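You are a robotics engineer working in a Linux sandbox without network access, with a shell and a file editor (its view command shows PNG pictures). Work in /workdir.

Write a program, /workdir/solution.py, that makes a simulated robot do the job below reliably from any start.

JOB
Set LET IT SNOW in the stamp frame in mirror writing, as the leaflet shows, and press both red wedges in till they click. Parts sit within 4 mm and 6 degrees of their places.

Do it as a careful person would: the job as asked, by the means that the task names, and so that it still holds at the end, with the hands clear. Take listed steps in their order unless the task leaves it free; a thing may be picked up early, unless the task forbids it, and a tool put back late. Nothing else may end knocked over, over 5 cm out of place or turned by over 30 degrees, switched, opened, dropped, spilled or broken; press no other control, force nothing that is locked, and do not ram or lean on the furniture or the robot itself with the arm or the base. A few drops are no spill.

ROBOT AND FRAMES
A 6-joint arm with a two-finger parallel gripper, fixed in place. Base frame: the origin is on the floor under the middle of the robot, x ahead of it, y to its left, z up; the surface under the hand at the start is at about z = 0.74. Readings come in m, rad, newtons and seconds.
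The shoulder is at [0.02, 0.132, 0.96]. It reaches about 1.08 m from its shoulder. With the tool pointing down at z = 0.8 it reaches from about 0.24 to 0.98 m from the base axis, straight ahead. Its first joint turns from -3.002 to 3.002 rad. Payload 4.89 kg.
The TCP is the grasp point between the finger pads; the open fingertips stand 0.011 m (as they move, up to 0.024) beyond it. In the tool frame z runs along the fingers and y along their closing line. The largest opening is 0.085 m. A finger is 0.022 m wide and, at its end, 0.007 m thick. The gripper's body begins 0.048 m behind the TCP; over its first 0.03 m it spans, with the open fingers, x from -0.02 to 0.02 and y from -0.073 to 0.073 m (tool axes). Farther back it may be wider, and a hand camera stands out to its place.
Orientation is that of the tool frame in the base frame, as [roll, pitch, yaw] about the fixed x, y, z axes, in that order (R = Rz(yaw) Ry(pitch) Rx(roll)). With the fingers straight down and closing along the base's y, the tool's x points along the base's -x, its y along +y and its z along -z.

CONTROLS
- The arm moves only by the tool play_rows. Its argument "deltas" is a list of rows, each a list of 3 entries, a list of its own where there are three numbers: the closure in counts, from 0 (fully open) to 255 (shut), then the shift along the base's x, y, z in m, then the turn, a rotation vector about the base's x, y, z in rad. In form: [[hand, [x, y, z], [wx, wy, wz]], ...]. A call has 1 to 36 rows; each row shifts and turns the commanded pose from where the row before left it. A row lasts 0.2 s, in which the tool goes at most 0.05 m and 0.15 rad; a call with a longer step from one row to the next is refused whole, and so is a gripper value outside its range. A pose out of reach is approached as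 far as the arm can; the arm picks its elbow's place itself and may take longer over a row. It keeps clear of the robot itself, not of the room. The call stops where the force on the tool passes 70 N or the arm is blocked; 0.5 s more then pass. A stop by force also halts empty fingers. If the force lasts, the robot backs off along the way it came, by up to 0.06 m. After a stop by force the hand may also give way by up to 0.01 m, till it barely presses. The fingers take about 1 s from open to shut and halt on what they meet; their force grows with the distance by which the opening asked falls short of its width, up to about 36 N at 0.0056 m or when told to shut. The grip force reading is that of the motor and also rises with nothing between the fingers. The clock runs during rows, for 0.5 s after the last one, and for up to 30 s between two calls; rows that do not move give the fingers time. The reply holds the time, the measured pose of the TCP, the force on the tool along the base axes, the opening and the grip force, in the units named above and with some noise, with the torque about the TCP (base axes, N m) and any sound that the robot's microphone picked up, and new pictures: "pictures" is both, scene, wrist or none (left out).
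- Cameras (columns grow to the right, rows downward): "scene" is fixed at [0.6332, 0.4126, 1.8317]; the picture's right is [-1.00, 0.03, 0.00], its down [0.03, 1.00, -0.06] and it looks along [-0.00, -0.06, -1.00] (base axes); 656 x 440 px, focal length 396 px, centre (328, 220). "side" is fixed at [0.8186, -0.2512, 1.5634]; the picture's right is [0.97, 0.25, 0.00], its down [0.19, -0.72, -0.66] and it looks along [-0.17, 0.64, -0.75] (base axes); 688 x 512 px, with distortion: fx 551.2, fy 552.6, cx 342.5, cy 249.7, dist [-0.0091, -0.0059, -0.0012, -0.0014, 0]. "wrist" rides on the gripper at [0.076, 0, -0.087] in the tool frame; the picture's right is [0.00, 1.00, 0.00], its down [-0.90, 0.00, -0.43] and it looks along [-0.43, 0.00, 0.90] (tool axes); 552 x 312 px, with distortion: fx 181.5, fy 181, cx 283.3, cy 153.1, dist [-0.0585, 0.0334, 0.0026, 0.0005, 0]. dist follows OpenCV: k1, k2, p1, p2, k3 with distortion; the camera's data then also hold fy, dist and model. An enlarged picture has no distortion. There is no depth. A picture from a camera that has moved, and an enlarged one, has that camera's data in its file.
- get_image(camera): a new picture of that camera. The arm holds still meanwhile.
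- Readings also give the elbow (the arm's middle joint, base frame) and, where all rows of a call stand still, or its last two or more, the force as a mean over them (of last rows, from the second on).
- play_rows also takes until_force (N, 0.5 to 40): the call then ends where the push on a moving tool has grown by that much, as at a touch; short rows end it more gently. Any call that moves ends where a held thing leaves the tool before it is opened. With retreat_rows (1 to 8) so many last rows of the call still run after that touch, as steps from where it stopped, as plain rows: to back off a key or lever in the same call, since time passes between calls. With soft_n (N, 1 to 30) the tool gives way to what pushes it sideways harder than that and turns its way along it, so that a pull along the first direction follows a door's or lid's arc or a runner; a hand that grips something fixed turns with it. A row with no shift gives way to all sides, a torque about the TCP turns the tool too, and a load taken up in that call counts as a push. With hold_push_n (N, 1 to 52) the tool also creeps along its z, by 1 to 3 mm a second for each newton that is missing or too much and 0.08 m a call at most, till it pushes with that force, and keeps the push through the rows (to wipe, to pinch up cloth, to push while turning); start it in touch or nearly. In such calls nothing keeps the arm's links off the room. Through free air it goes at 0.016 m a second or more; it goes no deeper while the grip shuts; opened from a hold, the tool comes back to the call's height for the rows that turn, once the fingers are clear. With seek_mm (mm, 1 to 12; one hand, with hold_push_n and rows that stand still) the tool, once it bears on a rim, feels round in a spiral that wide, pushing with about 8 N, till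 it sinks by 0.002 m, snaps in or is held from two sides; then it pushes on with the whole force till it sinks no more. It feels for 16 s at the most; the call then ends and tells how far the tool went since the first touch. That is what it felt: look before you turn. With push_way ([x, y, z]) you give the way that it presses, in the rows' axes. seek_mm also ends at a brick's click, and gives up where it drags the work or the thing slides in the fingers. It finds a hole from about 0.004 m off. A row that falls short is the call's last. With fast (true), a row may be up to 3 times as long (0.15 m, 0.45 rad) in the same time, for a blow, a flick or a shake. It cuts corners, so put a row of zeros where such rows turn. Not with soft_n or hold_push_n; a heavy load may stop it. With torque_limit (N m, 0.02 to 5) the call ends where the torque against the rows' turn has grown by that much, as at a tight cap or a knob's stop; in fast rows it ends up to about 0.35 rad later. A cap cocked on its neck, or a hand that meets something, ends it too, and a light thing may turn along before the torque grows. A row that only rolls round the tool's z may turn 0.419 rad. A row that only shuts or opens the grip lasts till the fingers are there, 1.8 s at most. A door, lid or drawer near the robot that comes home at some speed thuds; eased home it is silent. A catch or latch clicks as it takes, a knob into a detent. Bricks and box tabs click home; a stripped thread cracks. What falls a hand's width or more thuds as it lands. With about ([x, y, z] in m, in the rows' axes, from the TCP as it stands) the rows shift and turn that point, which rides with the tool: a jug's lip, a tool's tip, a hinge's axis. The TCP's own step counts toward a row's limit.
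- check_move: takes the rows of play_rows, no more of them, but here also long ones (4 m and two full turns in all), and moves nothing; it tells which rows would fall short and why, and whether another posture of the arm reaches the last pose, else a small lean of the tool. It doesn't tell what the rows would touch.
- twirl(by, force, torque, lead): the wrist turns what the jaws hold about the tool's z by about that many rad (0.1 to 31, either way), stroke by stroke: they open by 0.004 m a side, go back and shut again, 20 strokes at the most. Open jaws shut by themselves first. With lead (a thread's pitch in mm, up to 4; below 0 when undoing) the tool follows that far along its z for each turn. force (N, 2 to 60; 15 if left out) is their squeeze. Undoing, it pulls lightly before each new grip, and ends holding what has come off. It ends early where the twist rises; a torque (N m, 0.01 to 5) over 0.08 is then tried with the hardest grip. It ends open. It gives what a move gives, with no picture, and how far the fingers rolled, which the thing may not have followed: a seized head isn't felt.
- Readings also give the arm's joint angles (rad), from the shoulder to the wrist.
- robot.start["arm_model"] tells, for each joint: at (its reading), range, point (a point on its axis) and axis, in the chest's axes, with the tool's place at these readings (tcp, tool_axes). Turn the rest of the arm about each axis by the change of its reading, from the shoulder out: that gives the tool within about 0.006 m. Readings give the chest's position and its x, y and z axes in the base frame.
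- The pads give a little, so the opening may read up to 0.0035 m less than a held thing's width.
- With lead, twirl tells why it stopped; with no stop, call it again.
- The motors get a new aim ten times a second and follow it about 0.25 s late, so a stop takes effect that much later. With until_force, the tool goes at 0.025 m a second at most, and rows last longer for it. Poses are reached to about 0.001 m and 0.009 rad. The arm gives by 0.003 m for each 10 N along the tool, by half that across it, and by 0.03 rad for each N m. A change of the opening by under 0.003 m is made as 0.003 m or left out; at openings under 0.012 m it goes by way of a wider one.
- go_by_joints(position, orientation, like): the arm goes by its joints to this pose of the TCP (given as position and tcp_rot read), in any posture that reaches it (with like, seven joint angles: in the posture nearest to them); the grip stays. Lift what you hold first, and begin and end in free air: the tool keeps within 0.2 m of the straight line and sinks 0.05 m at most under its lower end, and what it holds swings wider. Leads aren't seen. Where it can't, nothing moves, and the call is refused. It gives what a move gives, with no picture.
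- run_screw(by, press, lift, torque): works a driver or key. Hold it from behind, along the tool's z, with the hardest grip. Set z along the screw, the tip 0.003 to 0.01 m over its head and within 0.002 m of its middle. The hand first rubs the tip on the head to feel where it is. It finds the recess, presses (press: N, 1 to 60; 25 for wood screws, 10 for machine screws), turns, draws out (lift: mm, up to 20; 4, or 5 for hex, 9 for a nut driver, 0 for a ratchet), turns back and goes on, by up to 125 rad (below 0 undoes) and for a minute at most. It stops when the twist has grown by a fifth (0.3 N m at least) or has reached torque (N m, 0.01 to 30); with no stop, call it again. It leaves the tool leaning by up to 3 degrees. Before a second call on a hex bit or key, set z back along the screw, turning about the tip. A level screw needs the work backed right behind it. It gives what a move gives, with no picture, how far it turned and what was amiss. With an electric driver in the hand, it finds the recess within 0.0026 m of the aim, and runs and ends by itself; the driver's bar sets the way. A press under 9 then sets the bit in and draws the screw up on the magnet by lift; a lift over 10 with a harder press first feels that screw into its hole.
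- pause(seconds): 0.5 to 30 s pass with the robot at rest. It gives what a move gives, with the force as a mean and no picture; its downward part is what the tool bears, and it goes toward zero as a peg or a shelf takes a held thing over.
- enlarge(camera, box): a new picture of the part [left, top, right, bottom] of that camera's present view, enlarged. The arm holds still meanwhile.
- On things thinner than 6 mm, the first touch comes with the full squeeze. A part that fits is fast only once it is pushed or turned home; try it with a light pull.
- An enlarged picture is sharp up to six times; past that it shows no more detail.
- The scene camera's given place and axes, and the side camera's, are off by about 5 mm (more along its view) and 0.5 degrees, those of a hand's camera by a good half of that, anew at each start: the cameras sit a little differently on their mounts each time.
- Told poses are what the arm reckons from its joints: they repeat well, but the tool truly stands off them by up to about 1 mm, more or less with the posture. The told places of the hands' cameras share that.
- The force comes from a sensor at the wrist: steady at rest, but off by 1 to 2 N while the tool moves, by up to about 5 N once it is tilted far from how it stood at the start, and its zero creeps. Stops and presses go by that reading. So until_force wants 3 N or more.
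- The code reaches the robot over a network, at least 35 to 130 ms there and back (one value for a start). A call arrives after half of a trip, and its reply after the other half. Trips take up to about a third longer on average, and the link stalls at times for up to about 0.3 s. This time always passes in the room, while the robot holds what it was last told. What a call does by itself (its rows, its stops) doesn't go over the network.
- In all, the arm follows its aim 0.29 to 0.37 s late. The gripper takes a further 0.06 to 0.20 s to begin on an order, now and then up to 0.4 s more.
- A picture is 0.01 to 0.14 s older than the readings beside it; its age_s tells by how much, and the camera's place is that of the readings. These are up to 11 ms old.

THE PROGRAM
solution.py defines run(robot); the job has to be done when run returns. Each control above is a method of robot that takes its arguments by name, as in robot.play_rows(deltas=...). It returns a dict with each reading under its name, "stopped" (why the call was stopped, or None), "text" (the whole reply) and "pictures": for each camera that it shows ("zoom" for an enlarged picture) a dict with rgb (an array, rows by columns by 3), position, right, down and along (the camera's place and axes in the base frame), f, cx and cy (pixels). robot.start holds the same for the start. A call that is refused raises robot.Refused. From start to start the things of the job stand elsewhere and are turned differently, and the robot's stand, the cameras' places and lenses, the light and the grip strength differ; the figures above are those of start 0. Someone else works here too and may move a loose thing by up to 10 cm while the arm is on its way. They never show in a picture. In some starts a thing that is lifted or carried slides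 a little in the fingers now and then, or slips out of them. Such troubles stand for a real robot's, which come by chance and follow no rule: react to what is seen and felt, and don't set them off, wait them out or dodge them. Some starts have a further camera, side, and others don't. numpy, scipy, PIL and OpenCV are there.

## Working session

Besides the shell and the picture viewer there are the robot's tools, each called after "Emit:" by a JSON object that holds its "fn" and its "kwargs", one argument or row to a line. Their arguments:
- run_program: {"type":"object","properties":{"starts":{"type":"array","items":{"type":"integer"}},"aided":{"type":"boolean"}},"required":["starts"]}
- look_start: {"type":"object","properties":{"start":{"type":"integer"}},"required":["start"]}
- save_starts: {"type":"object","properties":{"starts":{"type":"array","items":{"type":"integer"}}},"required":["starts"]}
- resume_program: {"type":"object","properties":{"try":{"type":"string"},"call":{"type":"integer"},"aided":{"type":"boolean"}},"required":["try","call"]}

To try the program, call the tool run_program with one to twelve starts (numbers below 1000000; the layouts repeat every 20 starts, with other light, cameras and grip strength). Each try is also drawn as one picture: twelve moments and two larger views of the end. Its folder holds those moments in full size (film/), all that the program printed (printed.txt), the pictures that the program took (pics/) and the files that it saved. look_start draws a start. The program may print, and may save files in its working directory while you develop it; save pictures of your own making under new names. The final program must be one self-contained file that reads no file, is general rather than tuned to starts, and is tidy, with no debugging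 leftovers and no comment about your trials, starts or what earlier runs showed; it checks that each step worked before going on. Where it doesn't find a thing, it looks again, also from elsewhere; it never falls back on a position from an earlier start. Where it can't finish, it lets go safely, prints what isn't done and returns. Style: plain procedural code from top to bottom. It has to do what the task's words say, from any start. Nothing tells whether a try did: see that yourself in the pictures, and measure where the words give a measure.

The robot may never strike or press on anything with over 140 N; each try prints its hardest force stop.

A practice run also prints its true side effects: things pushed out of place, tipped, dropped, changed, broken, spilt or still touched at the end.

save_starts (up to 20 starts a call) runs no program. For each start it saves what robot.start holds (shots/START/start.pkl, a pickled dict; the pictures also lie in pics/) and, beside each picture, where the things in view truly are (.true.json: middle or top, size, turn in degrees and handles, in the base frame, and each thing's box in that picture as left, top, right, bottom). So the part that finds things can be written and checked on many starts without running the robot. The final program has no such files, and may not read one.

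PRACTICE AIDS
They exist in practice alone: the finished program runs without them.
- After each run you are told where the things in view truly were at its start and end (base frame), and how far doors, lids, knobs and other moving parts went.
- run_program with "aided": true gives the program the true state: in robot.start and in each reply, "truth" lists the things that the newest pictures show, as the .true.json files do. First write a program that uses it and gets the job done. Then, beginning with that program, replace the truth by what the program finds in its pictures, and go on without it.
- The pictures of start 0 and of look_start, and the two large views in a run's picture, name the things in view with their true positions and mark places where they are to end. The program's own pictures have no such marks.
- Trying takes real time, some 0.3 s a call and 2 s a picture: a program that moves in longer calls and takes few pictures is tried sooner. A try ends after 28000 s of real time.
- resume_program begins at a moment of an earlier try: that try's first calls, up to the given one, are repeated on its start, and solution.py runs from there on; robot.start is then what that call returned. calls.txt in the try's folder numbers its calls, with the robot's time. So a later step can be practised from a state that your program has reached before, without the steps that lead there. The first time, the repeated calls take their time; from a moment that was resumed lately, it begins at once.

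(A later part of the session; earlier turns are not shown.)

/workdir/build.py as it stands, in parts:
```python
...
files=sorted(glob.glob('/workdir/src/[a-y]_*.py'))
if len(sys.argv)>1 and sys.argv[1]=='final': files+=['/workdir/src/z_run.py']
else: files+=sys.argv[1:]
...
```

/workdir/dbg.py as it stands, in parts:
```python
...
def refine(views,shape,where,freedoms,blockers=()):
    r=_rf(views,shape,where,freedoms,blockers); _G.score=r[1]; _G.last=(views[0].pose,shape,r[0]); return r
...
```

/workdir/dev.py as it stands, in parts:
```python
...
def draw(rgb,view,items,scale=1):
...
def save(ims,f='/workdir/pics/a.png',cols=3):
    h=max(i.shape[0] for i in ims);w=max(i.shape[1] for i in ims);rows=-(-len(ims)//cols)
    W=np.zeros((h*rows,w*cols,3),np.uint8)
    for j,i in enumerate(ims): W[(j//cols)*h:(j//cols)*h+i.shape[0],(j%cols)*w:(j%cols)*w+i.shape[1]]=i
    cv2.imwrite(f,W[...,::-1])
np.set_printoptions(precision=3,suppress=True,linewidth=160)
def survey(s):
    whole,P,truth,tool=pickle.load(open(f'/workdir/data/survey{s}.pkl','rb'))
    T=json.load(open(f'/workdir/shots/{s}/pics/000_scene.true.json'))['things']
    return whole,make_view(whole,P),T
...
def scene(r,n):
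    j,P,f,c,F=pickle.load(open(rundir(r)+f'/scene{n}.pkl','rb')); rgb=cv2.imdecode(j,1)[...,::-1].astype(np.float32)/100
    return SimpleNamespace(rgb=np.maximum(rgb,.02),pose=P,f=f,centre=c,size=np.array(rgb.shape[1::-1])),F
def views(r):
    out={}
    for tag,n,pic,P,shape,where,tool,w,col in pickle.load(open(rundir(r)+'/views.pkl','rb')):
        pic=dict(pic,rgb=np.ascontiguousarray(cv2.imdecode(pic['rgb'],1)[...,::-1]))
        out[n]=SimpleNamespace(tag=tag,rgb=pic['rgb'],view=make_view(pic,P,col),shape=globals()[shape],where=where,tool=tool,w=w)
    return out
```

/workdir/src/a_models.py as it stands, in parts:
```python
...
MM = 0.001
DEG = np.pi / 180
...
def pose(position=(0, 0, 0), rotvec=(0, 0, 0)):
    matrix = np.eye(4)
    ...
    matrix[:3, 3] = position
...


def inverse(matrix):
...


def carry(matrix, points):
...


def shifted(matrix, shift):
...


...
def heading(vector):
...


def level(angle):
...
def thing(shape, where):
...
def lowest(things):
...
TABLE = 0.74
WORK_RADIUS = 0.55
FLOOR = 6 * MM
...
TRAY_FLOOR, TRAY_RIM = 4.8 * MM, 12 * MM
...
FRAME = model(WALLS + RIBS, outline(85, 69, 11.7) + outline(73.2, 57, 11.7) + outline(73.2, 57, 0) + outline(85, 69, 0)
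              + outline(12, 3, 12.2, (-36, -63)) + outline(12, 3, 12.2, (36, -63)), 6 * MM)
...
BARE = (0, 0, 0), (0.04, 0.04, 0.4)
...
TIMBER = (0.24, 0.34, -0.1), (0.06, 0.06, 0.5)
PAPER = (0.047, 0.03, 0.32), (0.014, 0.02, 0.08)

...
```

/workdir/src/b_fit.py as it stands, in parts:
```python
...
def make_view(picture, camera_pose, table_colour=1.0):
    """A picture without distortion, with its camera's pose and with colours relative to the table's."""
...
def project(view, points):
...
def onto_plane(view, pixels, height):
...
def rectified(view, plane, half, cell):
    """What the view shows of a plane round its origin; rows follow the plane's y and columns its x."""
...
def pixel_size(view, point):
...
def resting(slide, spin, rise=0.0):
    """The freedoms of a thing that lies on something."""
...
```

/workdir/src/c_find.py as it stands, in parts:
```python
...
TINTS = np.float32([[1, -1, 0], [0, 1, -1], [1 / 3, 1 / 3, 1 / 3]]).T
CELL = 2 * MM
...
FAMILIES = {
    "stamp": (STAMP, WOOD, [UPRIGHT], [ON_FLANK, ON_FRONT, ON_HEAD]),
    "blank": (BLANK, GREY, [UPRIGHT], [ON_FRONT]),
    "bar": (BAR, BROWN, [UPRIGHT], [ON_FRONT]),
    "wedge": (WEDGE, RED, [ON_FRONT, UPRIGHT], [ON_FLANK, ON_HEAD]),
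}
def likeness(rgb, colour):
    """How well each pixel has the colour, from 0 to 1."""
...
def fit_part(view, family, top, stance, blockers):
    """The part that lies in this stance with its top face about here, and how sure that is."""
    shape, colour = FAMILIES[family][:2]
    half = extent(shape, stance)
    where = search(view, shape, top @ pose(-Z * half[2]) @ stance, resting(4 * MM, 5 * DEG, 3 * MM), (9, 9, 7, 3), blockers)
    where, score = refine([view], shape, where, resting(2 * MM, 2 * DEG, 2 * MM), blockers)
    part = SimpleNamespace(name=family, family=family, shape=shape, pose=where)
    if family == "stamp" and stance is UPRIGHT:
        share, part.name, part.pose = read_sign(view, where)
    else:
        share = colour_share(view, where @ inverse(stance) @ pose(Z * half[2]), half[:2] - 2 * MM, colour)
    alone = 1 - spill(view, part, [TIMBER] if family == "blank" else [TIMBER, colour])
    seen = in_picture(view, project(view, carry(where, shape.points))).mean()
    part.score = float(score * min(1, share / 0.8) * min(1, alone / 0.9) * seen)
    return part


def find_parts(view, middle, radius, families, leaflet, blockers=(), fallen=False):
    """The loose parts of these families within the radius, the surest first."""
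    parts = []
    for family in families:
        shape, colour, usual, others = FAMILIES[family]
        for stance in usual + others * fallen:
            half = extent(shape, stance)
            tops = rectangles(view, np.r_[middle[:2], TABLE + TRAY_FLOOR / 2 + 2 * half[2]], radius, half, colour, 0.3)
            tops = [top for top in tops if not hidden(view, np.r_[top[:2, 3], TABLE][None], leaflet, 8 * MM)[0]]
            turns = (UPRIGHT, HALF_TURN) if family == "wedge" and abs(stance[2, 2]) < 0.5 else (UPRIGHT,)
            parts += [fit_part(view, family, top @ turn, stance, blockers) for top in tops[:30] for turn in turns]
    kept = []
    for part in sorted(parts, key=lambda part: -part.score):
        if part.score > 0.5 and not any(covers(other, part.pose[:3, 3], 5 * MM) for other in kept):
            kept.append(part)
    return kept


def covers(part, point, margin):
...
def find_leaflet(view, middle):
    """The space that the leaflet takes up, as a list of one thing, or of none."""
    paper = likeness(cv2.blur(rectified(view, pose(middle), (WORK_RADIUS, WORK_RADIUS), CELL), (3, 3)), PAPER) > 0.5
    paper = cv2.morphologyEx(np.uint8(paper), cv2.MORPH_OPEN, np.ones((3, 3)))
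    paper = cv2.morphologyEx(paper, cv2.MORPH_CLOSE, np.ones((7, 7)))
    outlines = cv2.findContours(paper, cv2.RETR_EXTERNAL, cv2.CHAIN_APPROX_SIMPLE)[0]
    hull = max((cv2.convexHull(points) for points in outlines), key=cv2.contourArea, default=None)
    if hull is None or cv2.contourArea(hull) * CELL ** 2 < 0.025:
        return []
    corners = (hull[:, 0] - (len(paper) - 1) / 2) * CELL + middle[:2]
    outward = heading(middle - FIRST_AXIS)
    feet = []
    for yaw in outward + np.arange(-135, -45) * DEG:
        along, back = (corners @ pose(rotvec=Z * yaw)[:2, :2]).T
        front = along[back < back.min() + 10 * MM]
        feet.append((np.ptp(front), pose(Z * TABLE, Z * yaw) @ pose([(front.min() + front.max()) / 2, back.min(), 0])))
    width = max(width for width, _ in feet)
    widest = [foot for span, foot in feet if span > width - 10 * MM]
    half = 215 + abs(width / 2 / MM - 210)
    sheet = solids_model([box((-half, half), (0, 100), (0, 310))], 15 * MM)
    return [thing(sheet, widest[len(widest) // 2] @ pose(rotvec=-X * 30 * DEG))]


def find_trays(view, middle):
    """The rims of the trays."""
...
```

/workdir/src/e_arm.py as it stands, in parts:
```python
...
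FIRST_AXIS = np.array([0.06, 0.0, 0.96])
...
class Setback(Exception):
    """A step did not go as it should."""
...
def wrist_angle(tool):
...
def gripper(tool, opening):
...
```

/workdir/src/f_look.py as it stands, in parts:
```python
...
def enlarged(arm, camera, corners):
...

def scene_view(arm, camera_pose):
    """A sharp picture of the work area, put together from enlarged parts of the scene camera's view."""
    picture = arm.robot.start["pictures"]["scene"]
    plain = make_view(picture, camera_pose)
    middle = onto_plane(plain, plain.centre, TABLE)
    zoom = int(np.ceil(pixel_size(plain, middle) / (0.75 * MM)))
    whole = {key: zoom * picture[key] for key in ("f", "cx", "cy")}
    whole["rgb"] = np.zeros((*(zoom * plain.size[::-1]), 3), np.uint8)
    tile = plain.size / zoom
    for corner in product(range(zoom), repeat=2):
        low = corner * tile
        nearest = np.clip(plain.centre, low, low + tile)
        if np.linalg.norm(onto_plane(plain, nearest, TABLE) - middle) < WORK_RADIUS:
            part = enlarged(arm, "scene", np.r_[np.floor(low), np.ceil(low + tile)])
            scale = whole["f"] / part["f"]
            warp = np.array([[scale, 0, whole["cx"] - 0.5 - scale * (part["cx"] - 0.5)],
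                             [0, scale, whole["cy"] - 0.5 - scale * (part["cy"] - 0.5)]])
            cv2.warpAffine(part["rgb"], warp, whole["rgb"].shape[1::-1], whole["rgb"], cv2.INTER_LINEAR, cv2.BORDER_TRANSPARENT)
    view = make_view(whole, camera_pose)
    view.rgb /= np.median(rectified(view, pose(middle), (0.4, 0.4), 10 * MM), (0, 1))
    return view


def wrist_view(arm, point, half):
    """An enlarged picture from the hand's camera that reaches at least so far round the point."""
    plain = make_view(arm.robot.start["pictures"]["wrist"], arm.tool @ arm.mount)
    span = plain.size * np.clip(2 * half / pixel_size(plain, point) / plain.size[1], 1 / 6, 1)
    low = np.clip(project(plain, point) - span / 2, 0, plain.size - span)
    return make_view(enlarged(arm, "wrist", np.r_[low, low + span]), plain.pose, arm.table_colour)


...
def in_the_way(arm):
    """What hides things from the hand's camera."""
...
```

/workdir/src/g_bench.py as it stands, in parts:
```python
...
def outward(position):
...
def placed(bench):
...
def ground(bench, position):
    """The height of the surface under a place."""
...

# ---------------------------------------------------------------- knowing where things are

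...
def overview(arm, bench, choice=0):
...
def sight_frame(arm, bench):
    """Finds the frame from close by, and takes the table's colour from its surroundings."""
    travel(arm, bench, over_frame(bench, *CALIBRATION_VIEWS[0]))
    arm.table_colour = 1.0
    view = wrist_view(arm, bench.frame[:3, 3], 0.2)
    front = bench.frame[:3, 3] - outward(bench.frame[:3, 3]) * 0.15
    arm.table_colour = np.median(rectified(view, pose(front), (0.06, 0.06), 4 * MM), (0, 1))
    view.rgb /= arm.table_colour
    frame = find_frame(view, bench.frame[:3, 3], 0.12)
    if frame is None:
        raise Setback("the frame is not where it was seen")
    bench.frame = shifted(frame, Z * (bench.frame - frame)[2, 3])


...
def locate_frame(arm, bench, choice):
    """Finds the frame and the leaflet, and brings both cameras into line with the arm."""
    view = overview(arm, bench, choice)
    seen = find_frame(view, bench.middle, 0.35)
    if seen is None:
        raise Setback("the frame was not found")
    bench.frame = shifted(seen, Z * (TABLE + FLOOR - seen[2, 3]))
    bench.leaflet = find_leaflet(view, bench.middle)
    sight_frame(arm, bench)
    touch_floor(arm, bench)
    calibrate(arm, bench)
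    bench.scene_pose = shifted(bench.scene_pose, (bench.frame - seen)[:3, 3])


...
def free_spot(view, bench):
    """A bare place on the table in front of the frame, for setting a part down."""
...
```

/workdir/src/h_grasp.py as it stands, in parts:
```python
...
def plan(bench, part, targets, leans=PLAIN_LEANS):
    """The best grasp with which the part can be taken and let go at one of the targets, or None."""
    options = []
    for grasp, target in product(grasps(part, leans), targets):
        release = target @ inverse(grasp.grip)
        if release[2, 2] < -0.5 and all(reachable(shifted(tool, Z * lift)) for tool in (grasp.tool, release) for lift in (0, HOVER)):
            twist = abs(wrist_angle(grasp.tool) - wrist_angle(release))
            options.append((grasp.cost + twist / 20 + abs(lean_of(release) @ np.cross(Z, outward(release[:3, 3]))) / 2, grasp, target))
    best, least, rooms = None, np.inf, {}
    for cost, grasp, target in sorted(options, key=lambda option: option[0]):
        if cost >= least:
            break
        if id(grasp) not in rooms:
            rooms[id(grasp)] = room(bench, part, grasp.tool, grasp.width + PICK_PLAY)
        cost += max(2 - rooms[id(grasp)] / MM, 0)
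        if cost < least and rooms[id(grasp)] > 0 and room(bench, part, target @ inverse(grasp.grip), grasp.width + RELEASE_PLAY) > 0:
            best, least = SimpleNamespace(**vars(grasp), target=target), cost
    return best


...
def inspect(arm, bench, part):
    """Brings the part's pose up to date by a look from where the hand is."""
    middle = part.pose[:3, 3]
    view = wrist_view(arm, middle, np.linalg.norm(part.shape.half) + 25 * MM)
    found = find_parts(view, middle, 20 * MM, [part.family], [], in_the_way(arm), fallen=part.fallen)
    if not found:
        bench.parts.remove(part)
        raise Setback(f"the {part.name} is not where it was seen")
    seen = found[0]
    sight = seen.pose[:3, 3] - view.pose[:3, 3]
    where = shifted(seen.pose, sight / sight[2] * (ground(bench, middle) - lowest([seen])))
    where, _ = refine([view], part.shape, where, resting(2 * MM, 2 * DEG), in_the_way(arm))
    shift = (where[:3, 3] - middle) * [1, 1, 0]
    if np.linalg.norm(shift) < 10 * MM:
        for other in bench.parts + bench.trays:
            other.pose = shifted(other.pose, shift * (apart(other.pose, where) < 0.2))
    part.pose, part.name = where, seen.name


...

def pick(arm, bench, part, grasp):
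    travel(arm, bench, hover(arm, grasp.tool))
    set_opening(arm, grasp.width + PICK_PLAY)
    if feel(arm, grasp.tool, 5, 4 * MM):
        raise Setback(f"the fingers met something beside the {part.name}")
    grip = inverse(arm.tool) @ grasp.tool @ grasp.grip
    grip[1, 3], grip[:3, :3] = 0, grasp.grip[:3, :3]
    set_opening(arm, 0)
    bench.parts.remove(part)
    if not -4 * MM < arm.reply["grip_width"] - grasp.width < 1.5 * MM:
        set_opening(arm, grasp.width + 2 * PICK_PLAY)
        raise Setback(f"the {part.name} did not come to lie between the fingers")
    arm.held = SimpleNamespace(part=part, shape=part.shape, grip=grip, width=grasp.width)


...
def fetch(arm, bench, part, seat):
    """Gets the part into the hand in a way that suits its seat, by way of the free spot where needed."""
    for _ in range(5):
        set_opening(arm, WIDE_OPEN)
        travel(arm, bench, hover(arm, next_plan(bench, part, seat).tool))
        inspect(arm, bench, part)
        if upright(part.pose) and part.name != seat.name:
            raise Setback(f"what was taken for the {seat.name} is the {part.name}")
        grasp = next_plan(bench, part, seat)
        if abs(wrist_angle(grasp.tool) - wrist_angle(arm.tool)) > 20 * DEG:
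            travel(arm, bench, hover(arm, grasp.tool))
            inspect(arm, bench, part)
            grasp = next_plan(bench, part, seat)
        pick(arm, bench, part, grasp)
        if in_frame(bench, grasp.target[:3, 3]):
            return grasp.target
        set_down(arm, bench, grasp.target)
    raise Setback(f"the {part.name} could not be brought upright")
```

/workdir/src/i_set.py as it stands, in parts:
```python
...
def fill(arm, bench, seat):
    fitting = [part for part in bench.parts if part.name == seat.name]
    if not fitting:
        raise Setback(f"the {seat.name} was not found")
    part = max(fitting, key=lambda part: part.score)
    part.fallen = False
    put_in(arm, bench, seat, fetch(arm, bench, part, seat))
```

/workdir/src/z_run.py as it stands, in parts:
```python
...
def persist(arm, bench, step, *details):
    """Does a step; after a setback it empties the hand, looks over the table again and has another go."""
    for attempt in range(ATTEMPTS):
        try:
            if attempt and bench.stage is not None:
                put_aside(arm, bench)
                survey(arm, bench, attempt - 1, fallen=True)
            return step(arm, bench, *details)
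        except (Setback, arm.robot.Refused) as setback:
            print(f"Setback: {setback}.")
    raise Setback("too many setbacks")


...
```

```bash
cd /workdir && sed -n '/== fill W/,165p' runs/019_start4/trace.txt | cut -c1-250; grep survey runs/019_start4/trace.txt | head -1; grep ' seat ' runs/019_start4/trace.txt | grep '#' | cut -c1-100; nproc; python3 - <<'EOF'
exec(open('/workdir/dev.py').read())
v,F=scene('019',3); mid=F[:3,3]*[1,1,0]+Z*TABLE
L=find_leaflet(v,mid); t0=time.time(); P=find_parts(v,mid,WORK_RADIUS,FAMILIES,L,fallen=True); print(time.time()-t0)
for p in P: print(p.name,round(p.score,2),carry(inverse(F),p.pose[:3,3])*1000)
im=draw(np.uint8(np.clip(v.rgb*128,0,255)),v,[(p.shape,p.pose,p.name) for p in P]); save([cv2.resize(im,None,fx=.55,fy=.55,interpolation=cv2.INTER_AREA)],cols=1)
EOF
```

```text
 445.1 == fill W [-34.8 -6.0 12.5 | 0.0 0.0 0.0]
 445.1  plan 0.1s grip [0.0 -0.0 25.2 | -180.0 0.0 0.0] cost 0.7 w 30 room 14.6 wrist 1.7 seat
 447.6  inspect #89 W 0.96 [449.0 671.7 757.5 | 0.0 0.0 133.3] moved [0.6 0.2 0. ] vs letter w stamp d=[-0.  -1.3 -1.5] yaw -0.7
 447.6  plan 0.1s grip [0.0 -0.0 25.2 | 180.0 0.0 -0.0] cost 0.7 w 30 room 14.6 wrist 1.7 seat
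 453.4   feel False short [ 0.  -0.1 -0.1] F [-0.5  1.   0.6] tips [-171.9 -223.6   12.4]
 455.1  picked w 30.0 [1.3, 0.2, 0.7]
 461.0  frame #90 0.83 d [1.4 0.1 0.0 | 0.0 0.0 -0.1]
 461.0  load #91 0.94 d [ 0.3 -0.1 -0.6] [-0.  0. -0.] vs letter w stamp d=[-0.8 -1.9 -0.6] yaw 0.3
 466.0   feel False short [ 1.  -0.5 -0.7] F [-0.2  0.3 -0.3] held [-37.2 -7.1 14.2 | -0.3 -0.0 0.0]
 468.0   feel True short [ 3.2 -0.3 -0.5] F [-2.4  0.9  0.4] held [-34.8 -7.1 14.2 | -0.1 0.3 0.0]
 469.9   feel True short [-0.1  3.1  0. ] F [-0.9  0.   0.1] held [-34.7 -5.2 14.2 | -0.3 0.3 0.1]
 475.3  seat W #92 0.99 [-0.7 0.3 -0.0 | 0.0 0.0 -0.2] vs letter w stamp d=[-0.  -0.7 -1.3] yaw 0.1
 475.3 == fill snowflake [-60.0 -6.0 12.5 | 0.0 0.0 0.0]
 475.3 !! next_plan Setback there is no way to grip the snowflake
 504.0 survey [('wedge', 0.99), ('bar', 0.98), ('snowflake', 0.95), ('wedge', 0.65), ('blank', 0.53), ('blank', 0.53)] trays 2 leaflet 1 stage [476.5 332.3 740.2]
 504.0 == fill snowflake [-60.0 -6.0 12.5 | 0.0 0.0 0.0]
 504.0 !! next_plan Setback there is no way to grip the snowflake
 538.5 survey [('wedge', 0.99), ('bar', 0.98), ('snowflake', 0.95), ('wedge', 0.65), ('blank', 0.54), ('blank', 0.53)] trays 2 leaflet 1 stage [476.5 332.3 740.2]
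  45.0 survey [('T', 0.99), ('snowflake', 0.99), ('N', 0.99), ('S', 0.99), ('W', 0.99), ('bar', 0.99), ('T', 0.98), ('wedge', 0.98), ('bar', 0.97), ('E', 0.97), ('blank', 0.96), ('snowflake', 0.95), ('I', 0.94), ('O', 0.93), ('L', 0.87), ('wedge', 0.68), ('blank', 0.51)] trays 2 leaflet 1 stage [476.5 332.8 740.2]
  88.4  seat L #43 0.92 [-0.5 -0.1 0.0 | 0.0 0.0 0.1] vs letter l stamp d=[-0.5 -1.3 -1.3] yaw 0.4
 118.9  seat E #47 0.91 [-0.3 -0.5 -0.0 | 0.0 0.0 -0.2] vs letter e stamp d=[-1.1 -1.  -1.3] yaw 0.2
 149.5  seat T #51 0.99 [-0.3 0.2 -0.0 | 0.0 0.0 -0.1] vs letter t stamp d=[-0.7 -1.  -1.3] yaw 0.2
 179.1  seat blank #55 0.87 [0.3 -0.1 0.0 | 0.0 0.0 0.2] vs blank spacer d=[-0.9 -1.1  0.2] yaw 0.5
 223.2  seat I #60 0.99 [-0.6 0.1 -0.0 | 0.0 0.0 0.2] vs letter i stamp d=[-0.5 -0.9 -1.3] yaw 0.3
 251.9  seat T #64 0.99 [0.3 -0.0 -0.0 | 0.0 0.0 -0.2] vs letter t stamp d=[-0.4 -1.5 -1.3] yaw 0.0
 295.9  seat bar #68 0.65 [1.7 0.2 0.0 | 0.0 0.0 -0.0] vs spacing bar d=[-0.5 -3.1 -0.3] yaw 0.4
 330.7  seat snowflake #73 0.82 [-0.3 -0.3 0.0 | 0.0 0.0 -0.4] vs snowflake stamp d=[-0.5 -1.2 -1.3]
 365.4  seat S #78 0.83 [-0.3 -0.9 0.0 | 0.0 0.0 -0.5] vs letter s stamp d=[-1.  -1.  -1.3] yaw -0.2
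 405.8  seat N #83 0.79 [-0.2 0.0 0.0 | 0.0 0.0 0.0] vs letter n stamp d=[-0.4 -0.6 -1.3] yaw 0.3
 445.1  seat O #88 0.79 [0.4 0.4 -0.0 | 0.0 0.0 0.5] vs letter o stamp d=[-0.  -1.1 -1.3] yaw -0.2
 475.3  seat W #92 0.99 [-0.7 0.3 -0.0 | 0.0 0.0 -0.2] vs letter w stamp d=[-0.  -0.7 -1.3] yaw 0.1
2
13.259963035583496
bar 0.98 [117.385 278.97    0.872]
wedge 0.96 [-175.368 -118.29    15.018]
snowflake 0.95 [203.692  81.993  18.526]
wedge 0.69 [ 53.057 185.109   9.013]
blank 0.68 [-11.614  41.879  11.724]
T 0.67 [13.314 41.46  17.342]
bar 0.61 [-1.087 18.865  2.005]
L 0.61 [60.875 42.151 11.179]
snowflake 0.59 [61.124 -6.192 16.277]
I 0.54 [-35.025  41.567  14.804]
blank 0.52 [ 375.195 -305.031   14.208]
blank 0.5 [-60.323  -6.297   6.339]
blank 0.5 [-58.189 -42.395   6.633]
```

View /workdir/pics/a.png

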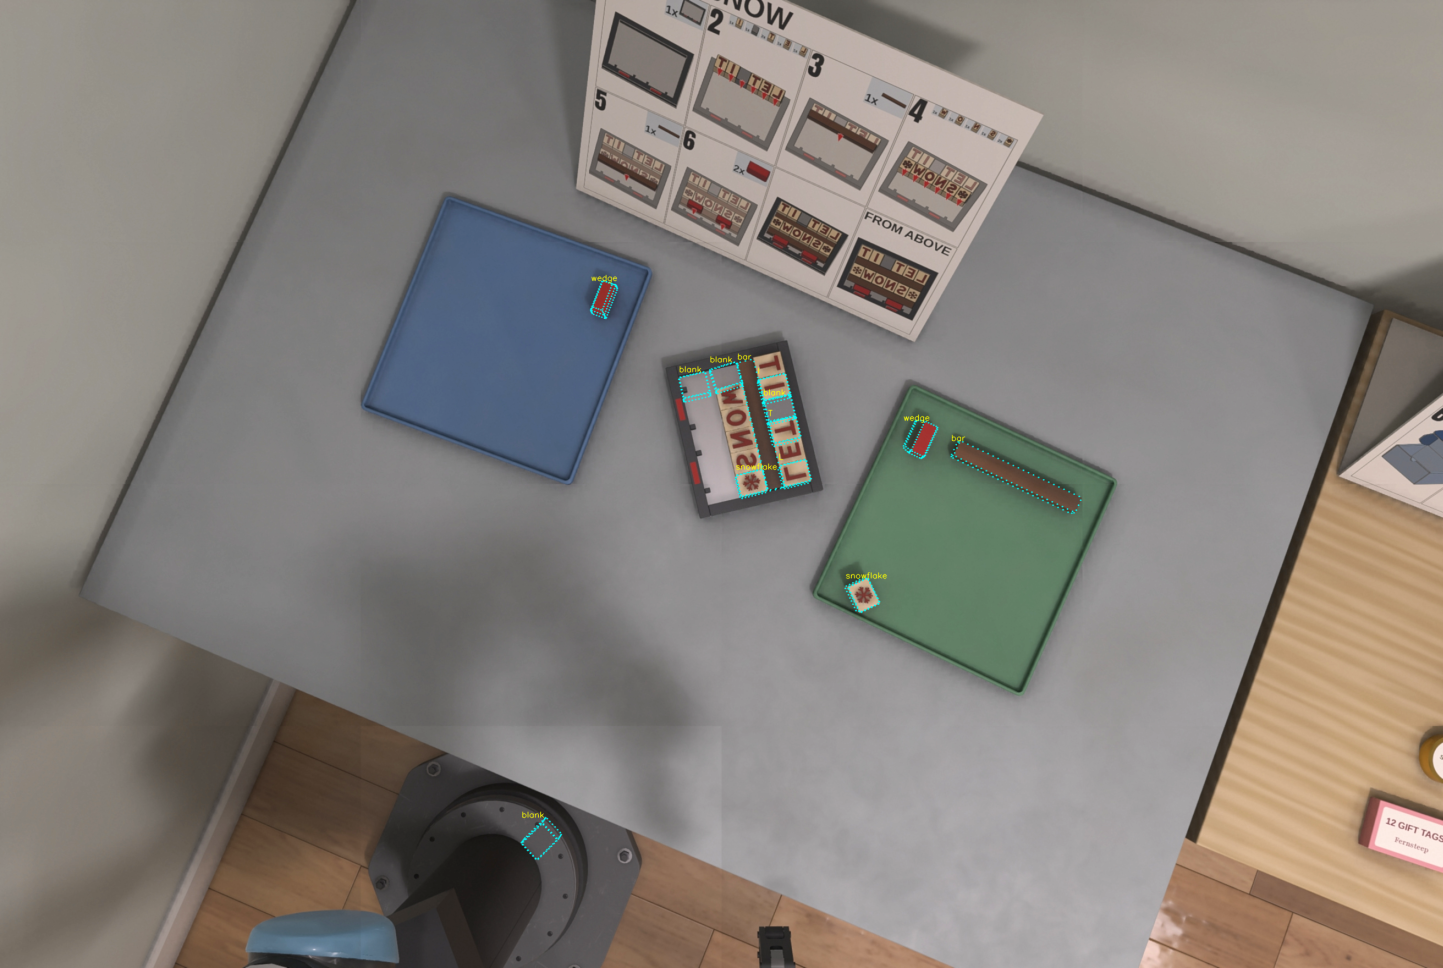

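```bash
cd /workdir && python3 - <<'EOF'
import re
s=open('src/c_find.py').read()
s=s.replace("resting(4 * MM, 5 * DEG, 3 * MM), (9, 9, 7, 3), blockers)","resting(4 * MM, 5 * DEG), (9, 9, 7), blockers)")
s=s.replace("refine([view], shape, where, resting(2 * MM, 2 * DEG, 2 * MM), blockers)","refine([view], shape, where, resting(2 * MM, 2 * DEG), blockers)")
s=s.replace("np.r_[middle[:2], TABLE + TRAY_FLOOR / 2 + 2 * half[2]]","middle + Z * 2 * half[2]")
s=s.replace('"""The loose parts of these families within the radius, the surest first."""','"""The parts of these families that lie round the middle and at its height, the surest first."""')
old=s[s.index('    paper = likeness(cv2.blur'):s.index('    paper = cv2.morphologyEx(np.uint8(paper)')]
s=s.replace(old,'''    away = heading(middle - FIRST_AXIS)
    behind = np.log(rectified(view, pose(middle + 0.28 * level(away), Z * away), (0.06, 0.12), CELL)).reshape(-1, 3) @ TINTS
    colour = np.median(behind[behind[:, 2] >= np.percentile(behind[:, 2], 75)], 0)
    paper = likeness(cv2.blur(rectified(view, pose(middle), (WORK_RADIUS, WORK_RADIUS), CELL), (3, 3)), (colour, PAPER_SPREAD)) > 0.5
''')
s=s.replace("    outward = heading(middle - FIRST_AXIS)\n","").replace("for yaw in outward + np","for yaw in away + np")
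s=s.replace("if hull is None or cv2","if hull is None or colour[2] < 0.1 or cv2")
open('src/c_find.py','w').write(s)
s=open('src/a_models.py').read()
s=s.replace("PAPER = (0.047, 0.03, 0.32), (0.014, 0.02, 0.08)","PAPER_SPREAD = (0.012, 0.016, 0.07)")
open('src/a_models.py','w').write(s)
EOF
cat > t9.py <<'EOF'
exec(open('/workdir/dev.py').read())
import sys
items=[]
if len(sys.argv)==1:
  for s in range(20):
    w,v,T=survey(s); mid=onto_plane(v,v.centre,TABLE)
    items.append((str(s),make_view(w,v.pose,np.median(rectified(v,pose(mid),(.4,.4),.01),(0,1))),mid))
for d in sorted(glob.glob('runs/%s*/scene2.pkl'%(sys.argv[1] if len(sys.argv)>1 else '01[89]'))):
    r=d.split('/')[1]; v,F=scene(r,2); items.append((r,v,F[:3,3]*[1,1,0]+Z*TABLE))
ims=[]
for n,v,mid in items:
    L=find_leaflet(v,mid); im=np.uint8(np.clip(v.rgb*128,0,255))
    for l in L:
        c=project(v,carry(l.pose,l.shape.solids[0].corners[[2,3,7,6]])); cv2.polylines(im,[np.int32(c)],True,(255,0,255),7)
        print(n,int(1000*np.ptp(l.shape.solids[0].corners[:,0])),int(1000*(carry(inverse(pose(mid,Z*heading(l.pose[:3,0]))),l.pose[:3,3])[1])),end=' | ')
    if not L: print(n,'NONE',end=' | ')
    ims.append(cv2.resize(im,(328,220),interpolation=cv2.INTER_AREA))
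save(ims,cols=6)
EOF
python3 t9.py
```

```text
0 430 256 | 1 467 136 | 2 431 255 | 3 431 243 | 4 431 238 | 5 434 282 | 6 430 204 | 7 NONE | 8 434 226 | 9 432 294 | 10 437 217 | 11 433 275 | 12 437 232 | 13 434 204 | 14 433 194 | 15 431 277 | 16 431 174 | 17 431 219 | 18 433 241 | 19 431 224 | 018_start1 439 162 | 019_start4 430 172 | 
```

View /workdir/pics/a.png

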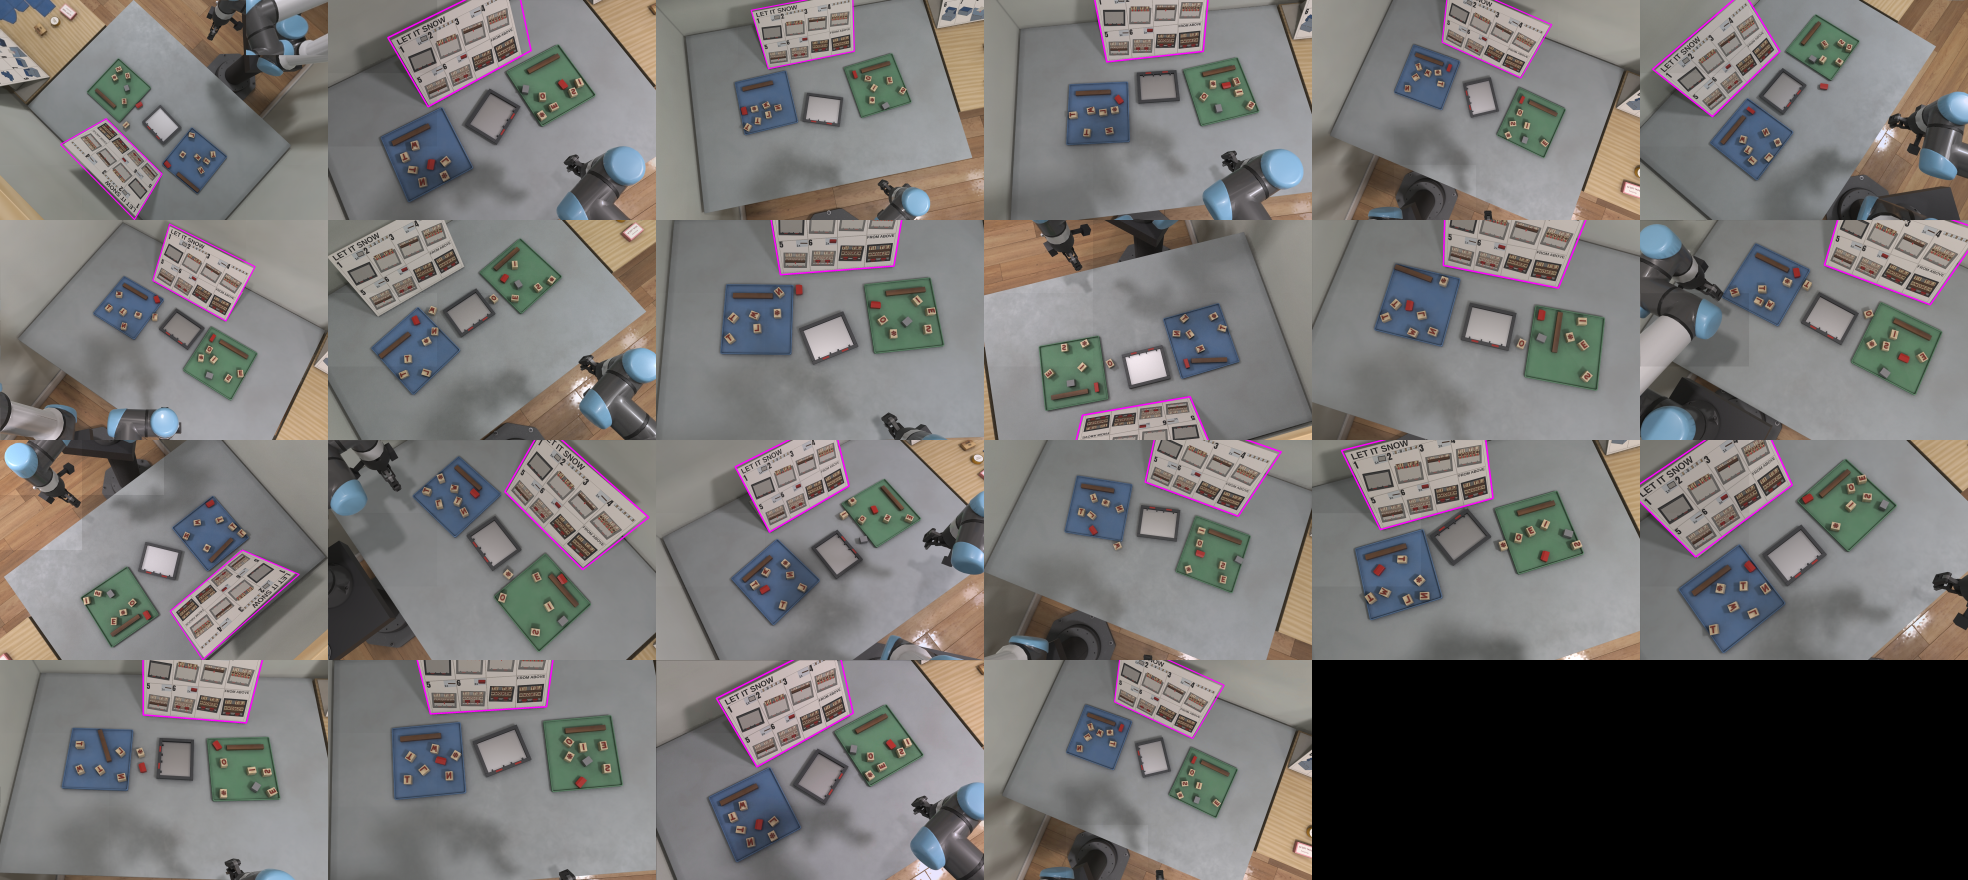

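```bash
cd /workdir && python3 - <<'EOF'
s=open('src/c_find.py').read()
s=s.replace("if hull is None or colour[2] < 0.1 or cv2.contourArea(hull) * CELL ** 2 < 0.025:","if hull is None or not 0.025 < cv2.contourArea(hull) * CELL ** 2 < 0.35:")
open('src/c_find.py','w').write(s)
s=open('src/f_look.py').read()
a=s.index('def scene_view'); b=s.index('def wrist_view')
s=s[:a]+'''def scene_view(arm, camera_pose):
    """A sharp picture of the work area, put together from enlarged parts of the scene camera's view."""
    picture = arm.robot.get_image(camera="scene")["pictures"]["scene"]
    plain = make_view(picture, camera_pose)
    middle = onto_plane(plain, plain.centre, TABLE)
    zoom = int(np.ceil(pixel_size(plain, middle) / (0.75 * MM)))
    whole = {key: zoom * picture[key] for key in ("f", "cx", "cy")}
    whole["rgb"] = cv2.resize(picture["rgb"].astype(np.float32), None, fx=zoom, fy=zoom)
    tile = plain.size / zoom
    for corner in product(range(zoom), repeat=2):
        low, high = np.floor(corner * tile).astype(int), np.ceil((corner + np.ones(2)) * tile).astype(int)
        if np.linalg.norm(onto_plane(plain, np.clip(plain.centre, low, high), TABLE) - middle) < WORK_RADIUS:
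            part = enlarged(arm, "scene", np.r_[low, high])
            exposure = picture["rgb"][low[1]:high[1], low[0]:high[0]].mean((0, 1)) / part["rgb"].mean((0, 1))
            scale = whole["f"] / part["f"]
            warp = np.array([[scale, 0, whole["cx"] - 0.5 - scale * (part["cx"] - 0.5)],
                             [0, scale, whole["cy"] - 0.5 - scale * (part["cy"] - 0.5)]])
            cv2.warpAffine(np.float32(part["rgb"] * exposure), warp, whole["rgb"].shape[1::-1], whole["rgb"],
                           cv2.INTER_LINEAR, cv2.BORDER_TRANSPARENT)
    view = make_view(whole, camera_pose)
    view.rgb /= table_colour(view, middle, 0.3)
    return view


'''+s[b:]
s=s.replace('''def scene_view(''','''def table_colour(view, middle, half):
    """The commonest colour round the middle."""
    colours = rectified(view, pose(middle), (half, half), half / 40).reshape(-1, 3)
    tints = np.log(colours) @ TINTS / BARE[1]
    near = np.linalg.norm(tints[::37, None] - tints, axis=2) < 0.7
    return np.median(colours[near[near.sum(1).argmax()]], 0)


def scene_view(''')
s=s.replace("np.ceil((corner + np.ones(2)) * tile).astype(int)","np.minimum(np.ceil((corner + np.ones(2)) * tile).astype(int), plain.size)")
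open('src/f_look.py','w').write(s)

s=open('src/g_bench.py').read()
s=s.replace('''    front = bench.frame[:3, 3] - outward(bench.frame[:3, 3]) * 0.15
    arm.table_colour = np.median(rectified(view, pose(front), (0.06, 0.06), 4 * MM), (0, 1))
''','''    arm.table_colour = table_colour(view, bench.frame[:3, 3], 0.14)
''')
s=s.replace("bench.leaflet = find_leaflet(view, bench.middle)","bench.leaflet = find_leaflet(view, bench.frame[:3, 3] - Z * FLOOR)")
a=s.index('def survey(')
s=s[:a]+'''def survey(arm, bench, choice=0):
    """Finds the parts that are still to be set, and what stands round them."""
    view = overview(arm, bench, choice)
    middle = bench.frame[:3, 3] - Z * FLOOR
    bench.leaflet = find_leaflet(view, middle)
    bench.trays = find_trays(view, middle)
    open_seats = [seat for seat in bench.seats if seat.filled is None]
    bench.parts = []
    for family in FAMILIES:
        count = sum(seat.family == family for seat in open_seats)
        for fallen in (False, True) if count else ():
            found = find_parts(view, middle + Z * TRAY_FLOOR, WORK_RADIUS, [family], bench.leaflet, placed(bench), fallen)
            found = [part for part in found if not any(covers(one, part.pose[:3, 3], 0) for one in placed(bench))][:count]
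            if len(found) == count and found[-1].score > 0.75:
                break
        bench.parts += found if count else []
    for part in bench.parts:
        part.pose = grounded(view, bench, part)
    bench.stage = free_spot(view, bench)
'''
s=s.replace('''# ---------------------------------------------------------------- knowing''','''def grounded(view, bench, part):
    """The part's pose moved along the line of sight till it rests on the surface."""
    sight = part.pose[:3, 3] - view.pose[:3, 3]
    return shifted(part.pose, sight / sight[2] * (ground(bench, part.pose[:3, 3]) - lowest([part])))


# ---------------------------------------------------------------- knowing''')
open('src/g_bench.py','w').write(s)

s=open('src/h_grasp.py').read()
a=s.index('    found = find_parts(view, middle, 20'); b=s.index('    shift = (where')
s=s[:a]+'''    foot = np.r_[middle[:2], ground(bench, middle)]
    found = find_parts(view, foot, 15 * MM, [part.family], [], in_the_way(arm) + [thing(FRAME, bench.frame)], fallen=True)
    if not found:
        raise Setback(f"the {part.name} is not where it was seen")
    where = found[0].pose
'''+s[b:]
s=s.replace("part.pose, part.name = where, seen.name","part.pose, part.name = where, found[0].name")
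a=s.index('        if abs(wrist_angle(grasp.tool) - wrist_angle(arm.tool))'); b=s.index('        pick(arm, bench, part, grasp)')
s=s[:a]+s[b:]
s=s.replace("twist = abs(wrist_angle(grasp.tool) - wrist_angle(release))","twist = abs(wrist_angle(grasp.tool)) + abs(wrist_angle(release))")
open('src/h_grasp.py','w').write(s)
s=open('src/i_set.py').read()
s=s.replace("    part.fallen = False\n","")
open('src/i_set.py','w').write(s)
s=open('src/z_run.py').read()
s=s.replace("attempt - 1, fallen=True)","attempt - 1)")
open('src/z_run.py','w').write(s)
EOF
python3 t9.py; echo; cat > t10.py <<'EOF'
exec(open('/workdir/dev.py').read())
import sys
_fit=fit_part; log=[]
def fit_part(view,family,top,stance,blockers):
    p=_fit(view,family,top,stance,blockers); log.append(([k for k in("UPRIGHT","ON_FRONT","ON_FLANK","ON_HEAD") if globals()[k] is stance][0],round(p.score,2))); return p
for r in sys.argv[1:]:
  for n,V in views(r).items():
    if V.tag!='inspect': continue
    fam=[k for k in FAMILIES if FAMILIES[k][0] is V.shape][0]; log.clear(); t0=time.time()
    P=find_parts(V.view,np.r_[V.where[:2,3],lowest([thing(V.shape,V.where)])],15*MM,[fam],[],[gripper(V.tool,V.w)],True)
    print(r,n,fam,P[0].name if P else None,sorted(log,key=lambda x:-x[1])[:5],'%.1f'%(time.time()-t0))
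EOF
python3 t10.py 018 019
```

```text
0 430 256 | 1 467 136 | 2 431 255 | 3 431 243 | 4 431 238 | 5 434 282 | 6 430 204 | 7 NONE | 8 434 226 | 9 432 294 | 10 437 217 | 11 433 275 | 12 437 232 | 13 434 204 | 14 433 194 | 15 431 277 | 16 431 174 | 17 431 219 | 18 433 241 | 19 431 224 | 018_start1 439 162 | 019_start4 430 172 | 
018 26 stamp stamp [('ON_FLANK', 0.58), ('ON_FRONT', 0.27), ('ON_HEAD', 0.27), ('ON_FRONT', 0.24), ('UPRIGHT', 0.09)] 0.1
018 30 stamp E [('UPRIGHT', 0.99), ('ON_HEAD', 0.5), ('ON_FLANK', 0.45), ('ON_FRONT', 0.16)] 0.1
018 34 stamp T [('UPRIGHT', 0.99), ('ON_HEAD', 0.7), ('ON_FLANK', 0.57), ('ON_FRONT', 0.36)] 0.1
018 38 blank blank [('UPRIGHT', 0.86), ('ON_FRONT', 0.46)] 0.0
018 42 stamp I [('UPRIGHT', 0.94), ('ON_FLANK', 0.85), ('ON_HEAD', 0.83), ('ON_FRONT', 0.36)] 0.1
018 46 stamp T [('UPRIGHT', 0.98), ('ON_FLANK', 0.49), ('ON_HEAD', 0.47), ('ON_FRONT', 0.23)] 0.1
018 50 bar bar [('UPRIGHT', 0.97), ('ON_FRONT', 0.39)] 0.1
018 54 stamp snowflake [('UPRIGHT', 0.98), ('ON_HEAD', 0.61), ('ON_FLANK', 0.39), ('ON_FRONT', 0.25)] 0.1
018 58 stamp S [('UPRIGHT', 0.96), ('ON_FLANK', 0.6), ('ON_HEAD', 0.56), ('ON_FRONT', 0.19)] 0.1
018 62 stamp N [('UPRIGHT', 0.99), ('ON_FLANK', 0.35), ('ON_HEAD', 0.23), ('ON_FRONT', 0.14)] 0.1
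018 63 stamp None [('ON_FLANK', 0.38), ('ON_FLANK', 0.29), ('UPRIGHT', 0.22), ('ON_FRONT', 0.22), ('ON_HEAD', 0.22)] 0.1
018 67 stamp None [('ON_FLANK', 0.46), ('ON_FRONT', 0.2), ('UPRIGHT', 0.19), ('ON_HEAD', 0.16)] 0.1
018 68 stamp O [('UPRIGHT', 0.99), ('ON_FLANK', 0.52), ('ON_HEAD', 0.39), ('ON_FRONT', 0.15)] 0.1
018 72 stamp None [('ON_FLANK', 0.23), ('ON_FRONT', 0.2), ('UPRIGHT', 0.14), ('ON_HEAD', 0.12)] 0.1
018 76 stamp None [('ON_FLANK', 0.5), ('UPRIGHT', 0.25), ('ON_FRONT', 0.2), ('ON_HEAD', 0.15)] 0.1
018 77 stamp snowflake [('UPRIGHT', 0.98), ('ON_FLANK', 0.55), ('ON_HEAD', 0.52), ('ON_FRONT', 0.27)] 0.1
018 81 bar bar [('UPRIGHT', 0.98), ('ON_FRONT', 0.67)] 0.1
018 85 wedge wedge [('ON_FRONT', 0.94), ('ON_HEAD', 0.65), ('ON_FRONT', 0.49), ('ON_FLANK', 0.45), ('UPRIGHT', 0.29)] 0.1
018 87 wedge wedge [('UPRIGHT', 0.6), ('ON_FRONT', 0.43), ('ON_HEAD', 0.33), ('ON_FRONT', 0.24), ('ON_FLANK', 0.24)] 0.1
018 88 wedge wedge [('UPRIGHT', 0.56), ('ON_FRONT', 0.39), ('ON_HEAD', 0.29), ('ON_FRONT', 0.28), ('ON_FLANK', 0.17)] 0.1
018 101 wedge wedge [('ON_FRONT', 0.97), ('ON_FRONT', 0.71)] 0.0
018 103 wedge wedge [('UPRIGHT', 0.72), ('ON_HEAD', 0.47), ('ON_FRONT', 0.38), ('ON_FRONT', 0.26), ('ON_FLANK', 0.23)] 0.1
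018 104 wedge wedge [('UPRIGHT', 0.69), ('ON_FRONT', 0.46), ('ON_FRONT', 0.36), ('ON_FLANK', 0.31), ('ON_HEAD', 0.26)] 0.1
018 122 wedge wedge [('UPRIGHT', 0.92), ('ON_HEAD', 0.52), ('ON_FRONT', 0.39), ('ON_FRONT', 0.3), ('ON_FRONT', 0.17)] 0.1
018 123 wedge wedge [('UPRIGHT', 0.63), ('ON_HEAD', 0.4), ('ON_FRONT', 0.3), ('ON_FRONT', 0.12)] 0.1
018 150 wedge wedge [('UPRIGHT', 0.9), ('ON_HEAD', 0.59), ('ON_FRONT', 0.37), ('ON_FRONT', 0.27), ('ON_FRONT', 0.18)] 0.1
018 151 wedge wedge [('UPRIGHT', 0.81), ('ON_FRONT', 0.59), ('ON_HEAD', 0.41), ('ON_FRONT', 0.34), ('ON_FLANK', 0.29)] 0.1
018 169 wedge wedge [('UPRIGHT', 0.93), ('ON_HEAD', 0.5), ('ON_FRONT', 0.34), ('ON_FRONT', 0.33), ('ON_FRONT', 0.22)] 0.1
018 170 wedge wedge [('UPRIGHT', 0.77), ('ON_FRONT', 0.57), ('ON_HEAD', 0.4), ('ON_FRONT', 0.35), ('ON_FLANK', 0.34)] 0.1
019 40 stamp L [('UPRIGHT', 0.94), ('ON_FLANK', 0.41), ('ON_HEAD', 0.41), ('ON_FRONT', 0.2)] 0.1
019 44 stamp E [('UPRIGHT', 0.93), ('ON_FLANK', 0.51), ('ON_HEAD', 0.43), ('ON_FRONT', 0.31)] 0.1
019 48 stamp None [('ON_FRONT', 0.35), ('ON_FLANK', 0.29), ('ON_HEAD', 0.23), ('UPRIGHT', 0.13)] 0.1
019 52 blank blank [('UPRIGHT', 0.89), ('ON_FRONT', 0.33)] 0.0
019 56 stamp I [('UPRIGHT', 0.96), ('ON_HEAD', 0.77), ('ON_FLANK', 0.69), ('ON_FRONT', 0.46)] 0.1
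019 57 stamp I [('UPRIGHT', 0.97), ('ON_FLANK', 0.83), ('ON_HEAD', 0.81), ('ON_FRONT', 0.43)] 0.1
019 61 stamp T [('UPRIGHT', 0.88), ('ON_FLANK', 0.54), ('ON_HEAD', 0.5), ('ON_FRONT', 0.28)] 0.1
019 65 bar bar [('UPRIGHT', 0.95), ('ON_FRONT', 0.4)] 0.1
019 69 stamp snowflake [('UPRIGHT', 0.96), ('ON_HEAD', 0.48), ('ON_FLANK', 0.44), ('ON_FRONT', 0.19)] 0.1
019 70 stamp snowflake [('UPRIGHT', 0.96), ('ON_HEAD', 0.49), ('ON_FLANK', 0.48), ('ON_FRONT', 0.26)] 0.1
019 74 stamp S [('UPRIGHT', 0.98), ('ON_HEAD', 0.54), ('ON_FLANK', 0.51), ('ON_FRONT', 0.33)] 0.1
019 75 stamp S [('UPRIGHT', 0.96), ('ON_FLANK', 0.6), ('ON_HEAD', 0.45), ('ON_FRONT', 0.29), ('ON_FRONT', 0.02)] 0.1
019 79 stamp N [('UPRIGHT', 0.94), ('ON_FLANK', 0.32), ('ON_HEAD', 0.22), ('ON_FRONT', 0.08)] 0.1
019 80 stamp None [('ON_FLANK', 0.32), ('ON_FLANK', 0.29), ('UPRIGHT', 0.21), ('ON_FRONT', 0.17), ('ON_HEAD', 0.16)] 0.1
019 84 stamp O [('UPRIGHT', 0.94), ('ON_FLANK', 0.48), ('ON_HEAD', 0.37), ('ON_FRONT', 0.33)] 0.1
019 85 stamp O [('UPRIGHT', 0.97), ('ON_HEAD', 0.44), ('ON_FLANK', 0.42), ('ON_FRONT', 0.27)] 0.1
019 89 stamp W [('UPRIGHT', 0.95), ('ON_FLANK', 0.43), ('ON_HEAD', 0.34), ('ON_FRONT', 0.12)] 0.1
```

```bash
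cd /workdir && python3 - <<'EOF'
exec(open('/workdir/dev.py').read())
V=views('018'); ims=[]
for n in (87,88,122,90,86,102):
    v=V[n]; c=project(v.view,v.where[:3,3]).astype(int)
    for im in (cv2.resize(np.uint8(255*(v.rgb/255)**.7),None,fx=2,fy=2,interpolation=cv2.INTER_CUBIC),draw(v.rgb,v.view,[(v.shape,v.where,'')],2)):
        ims.append(im[max(0,2*c[1]-150):2*c[1]+150,2*c[0]-190:2*c[0]+190])
save(ims,cols=4)
EOF
```

```text
(no output)
```

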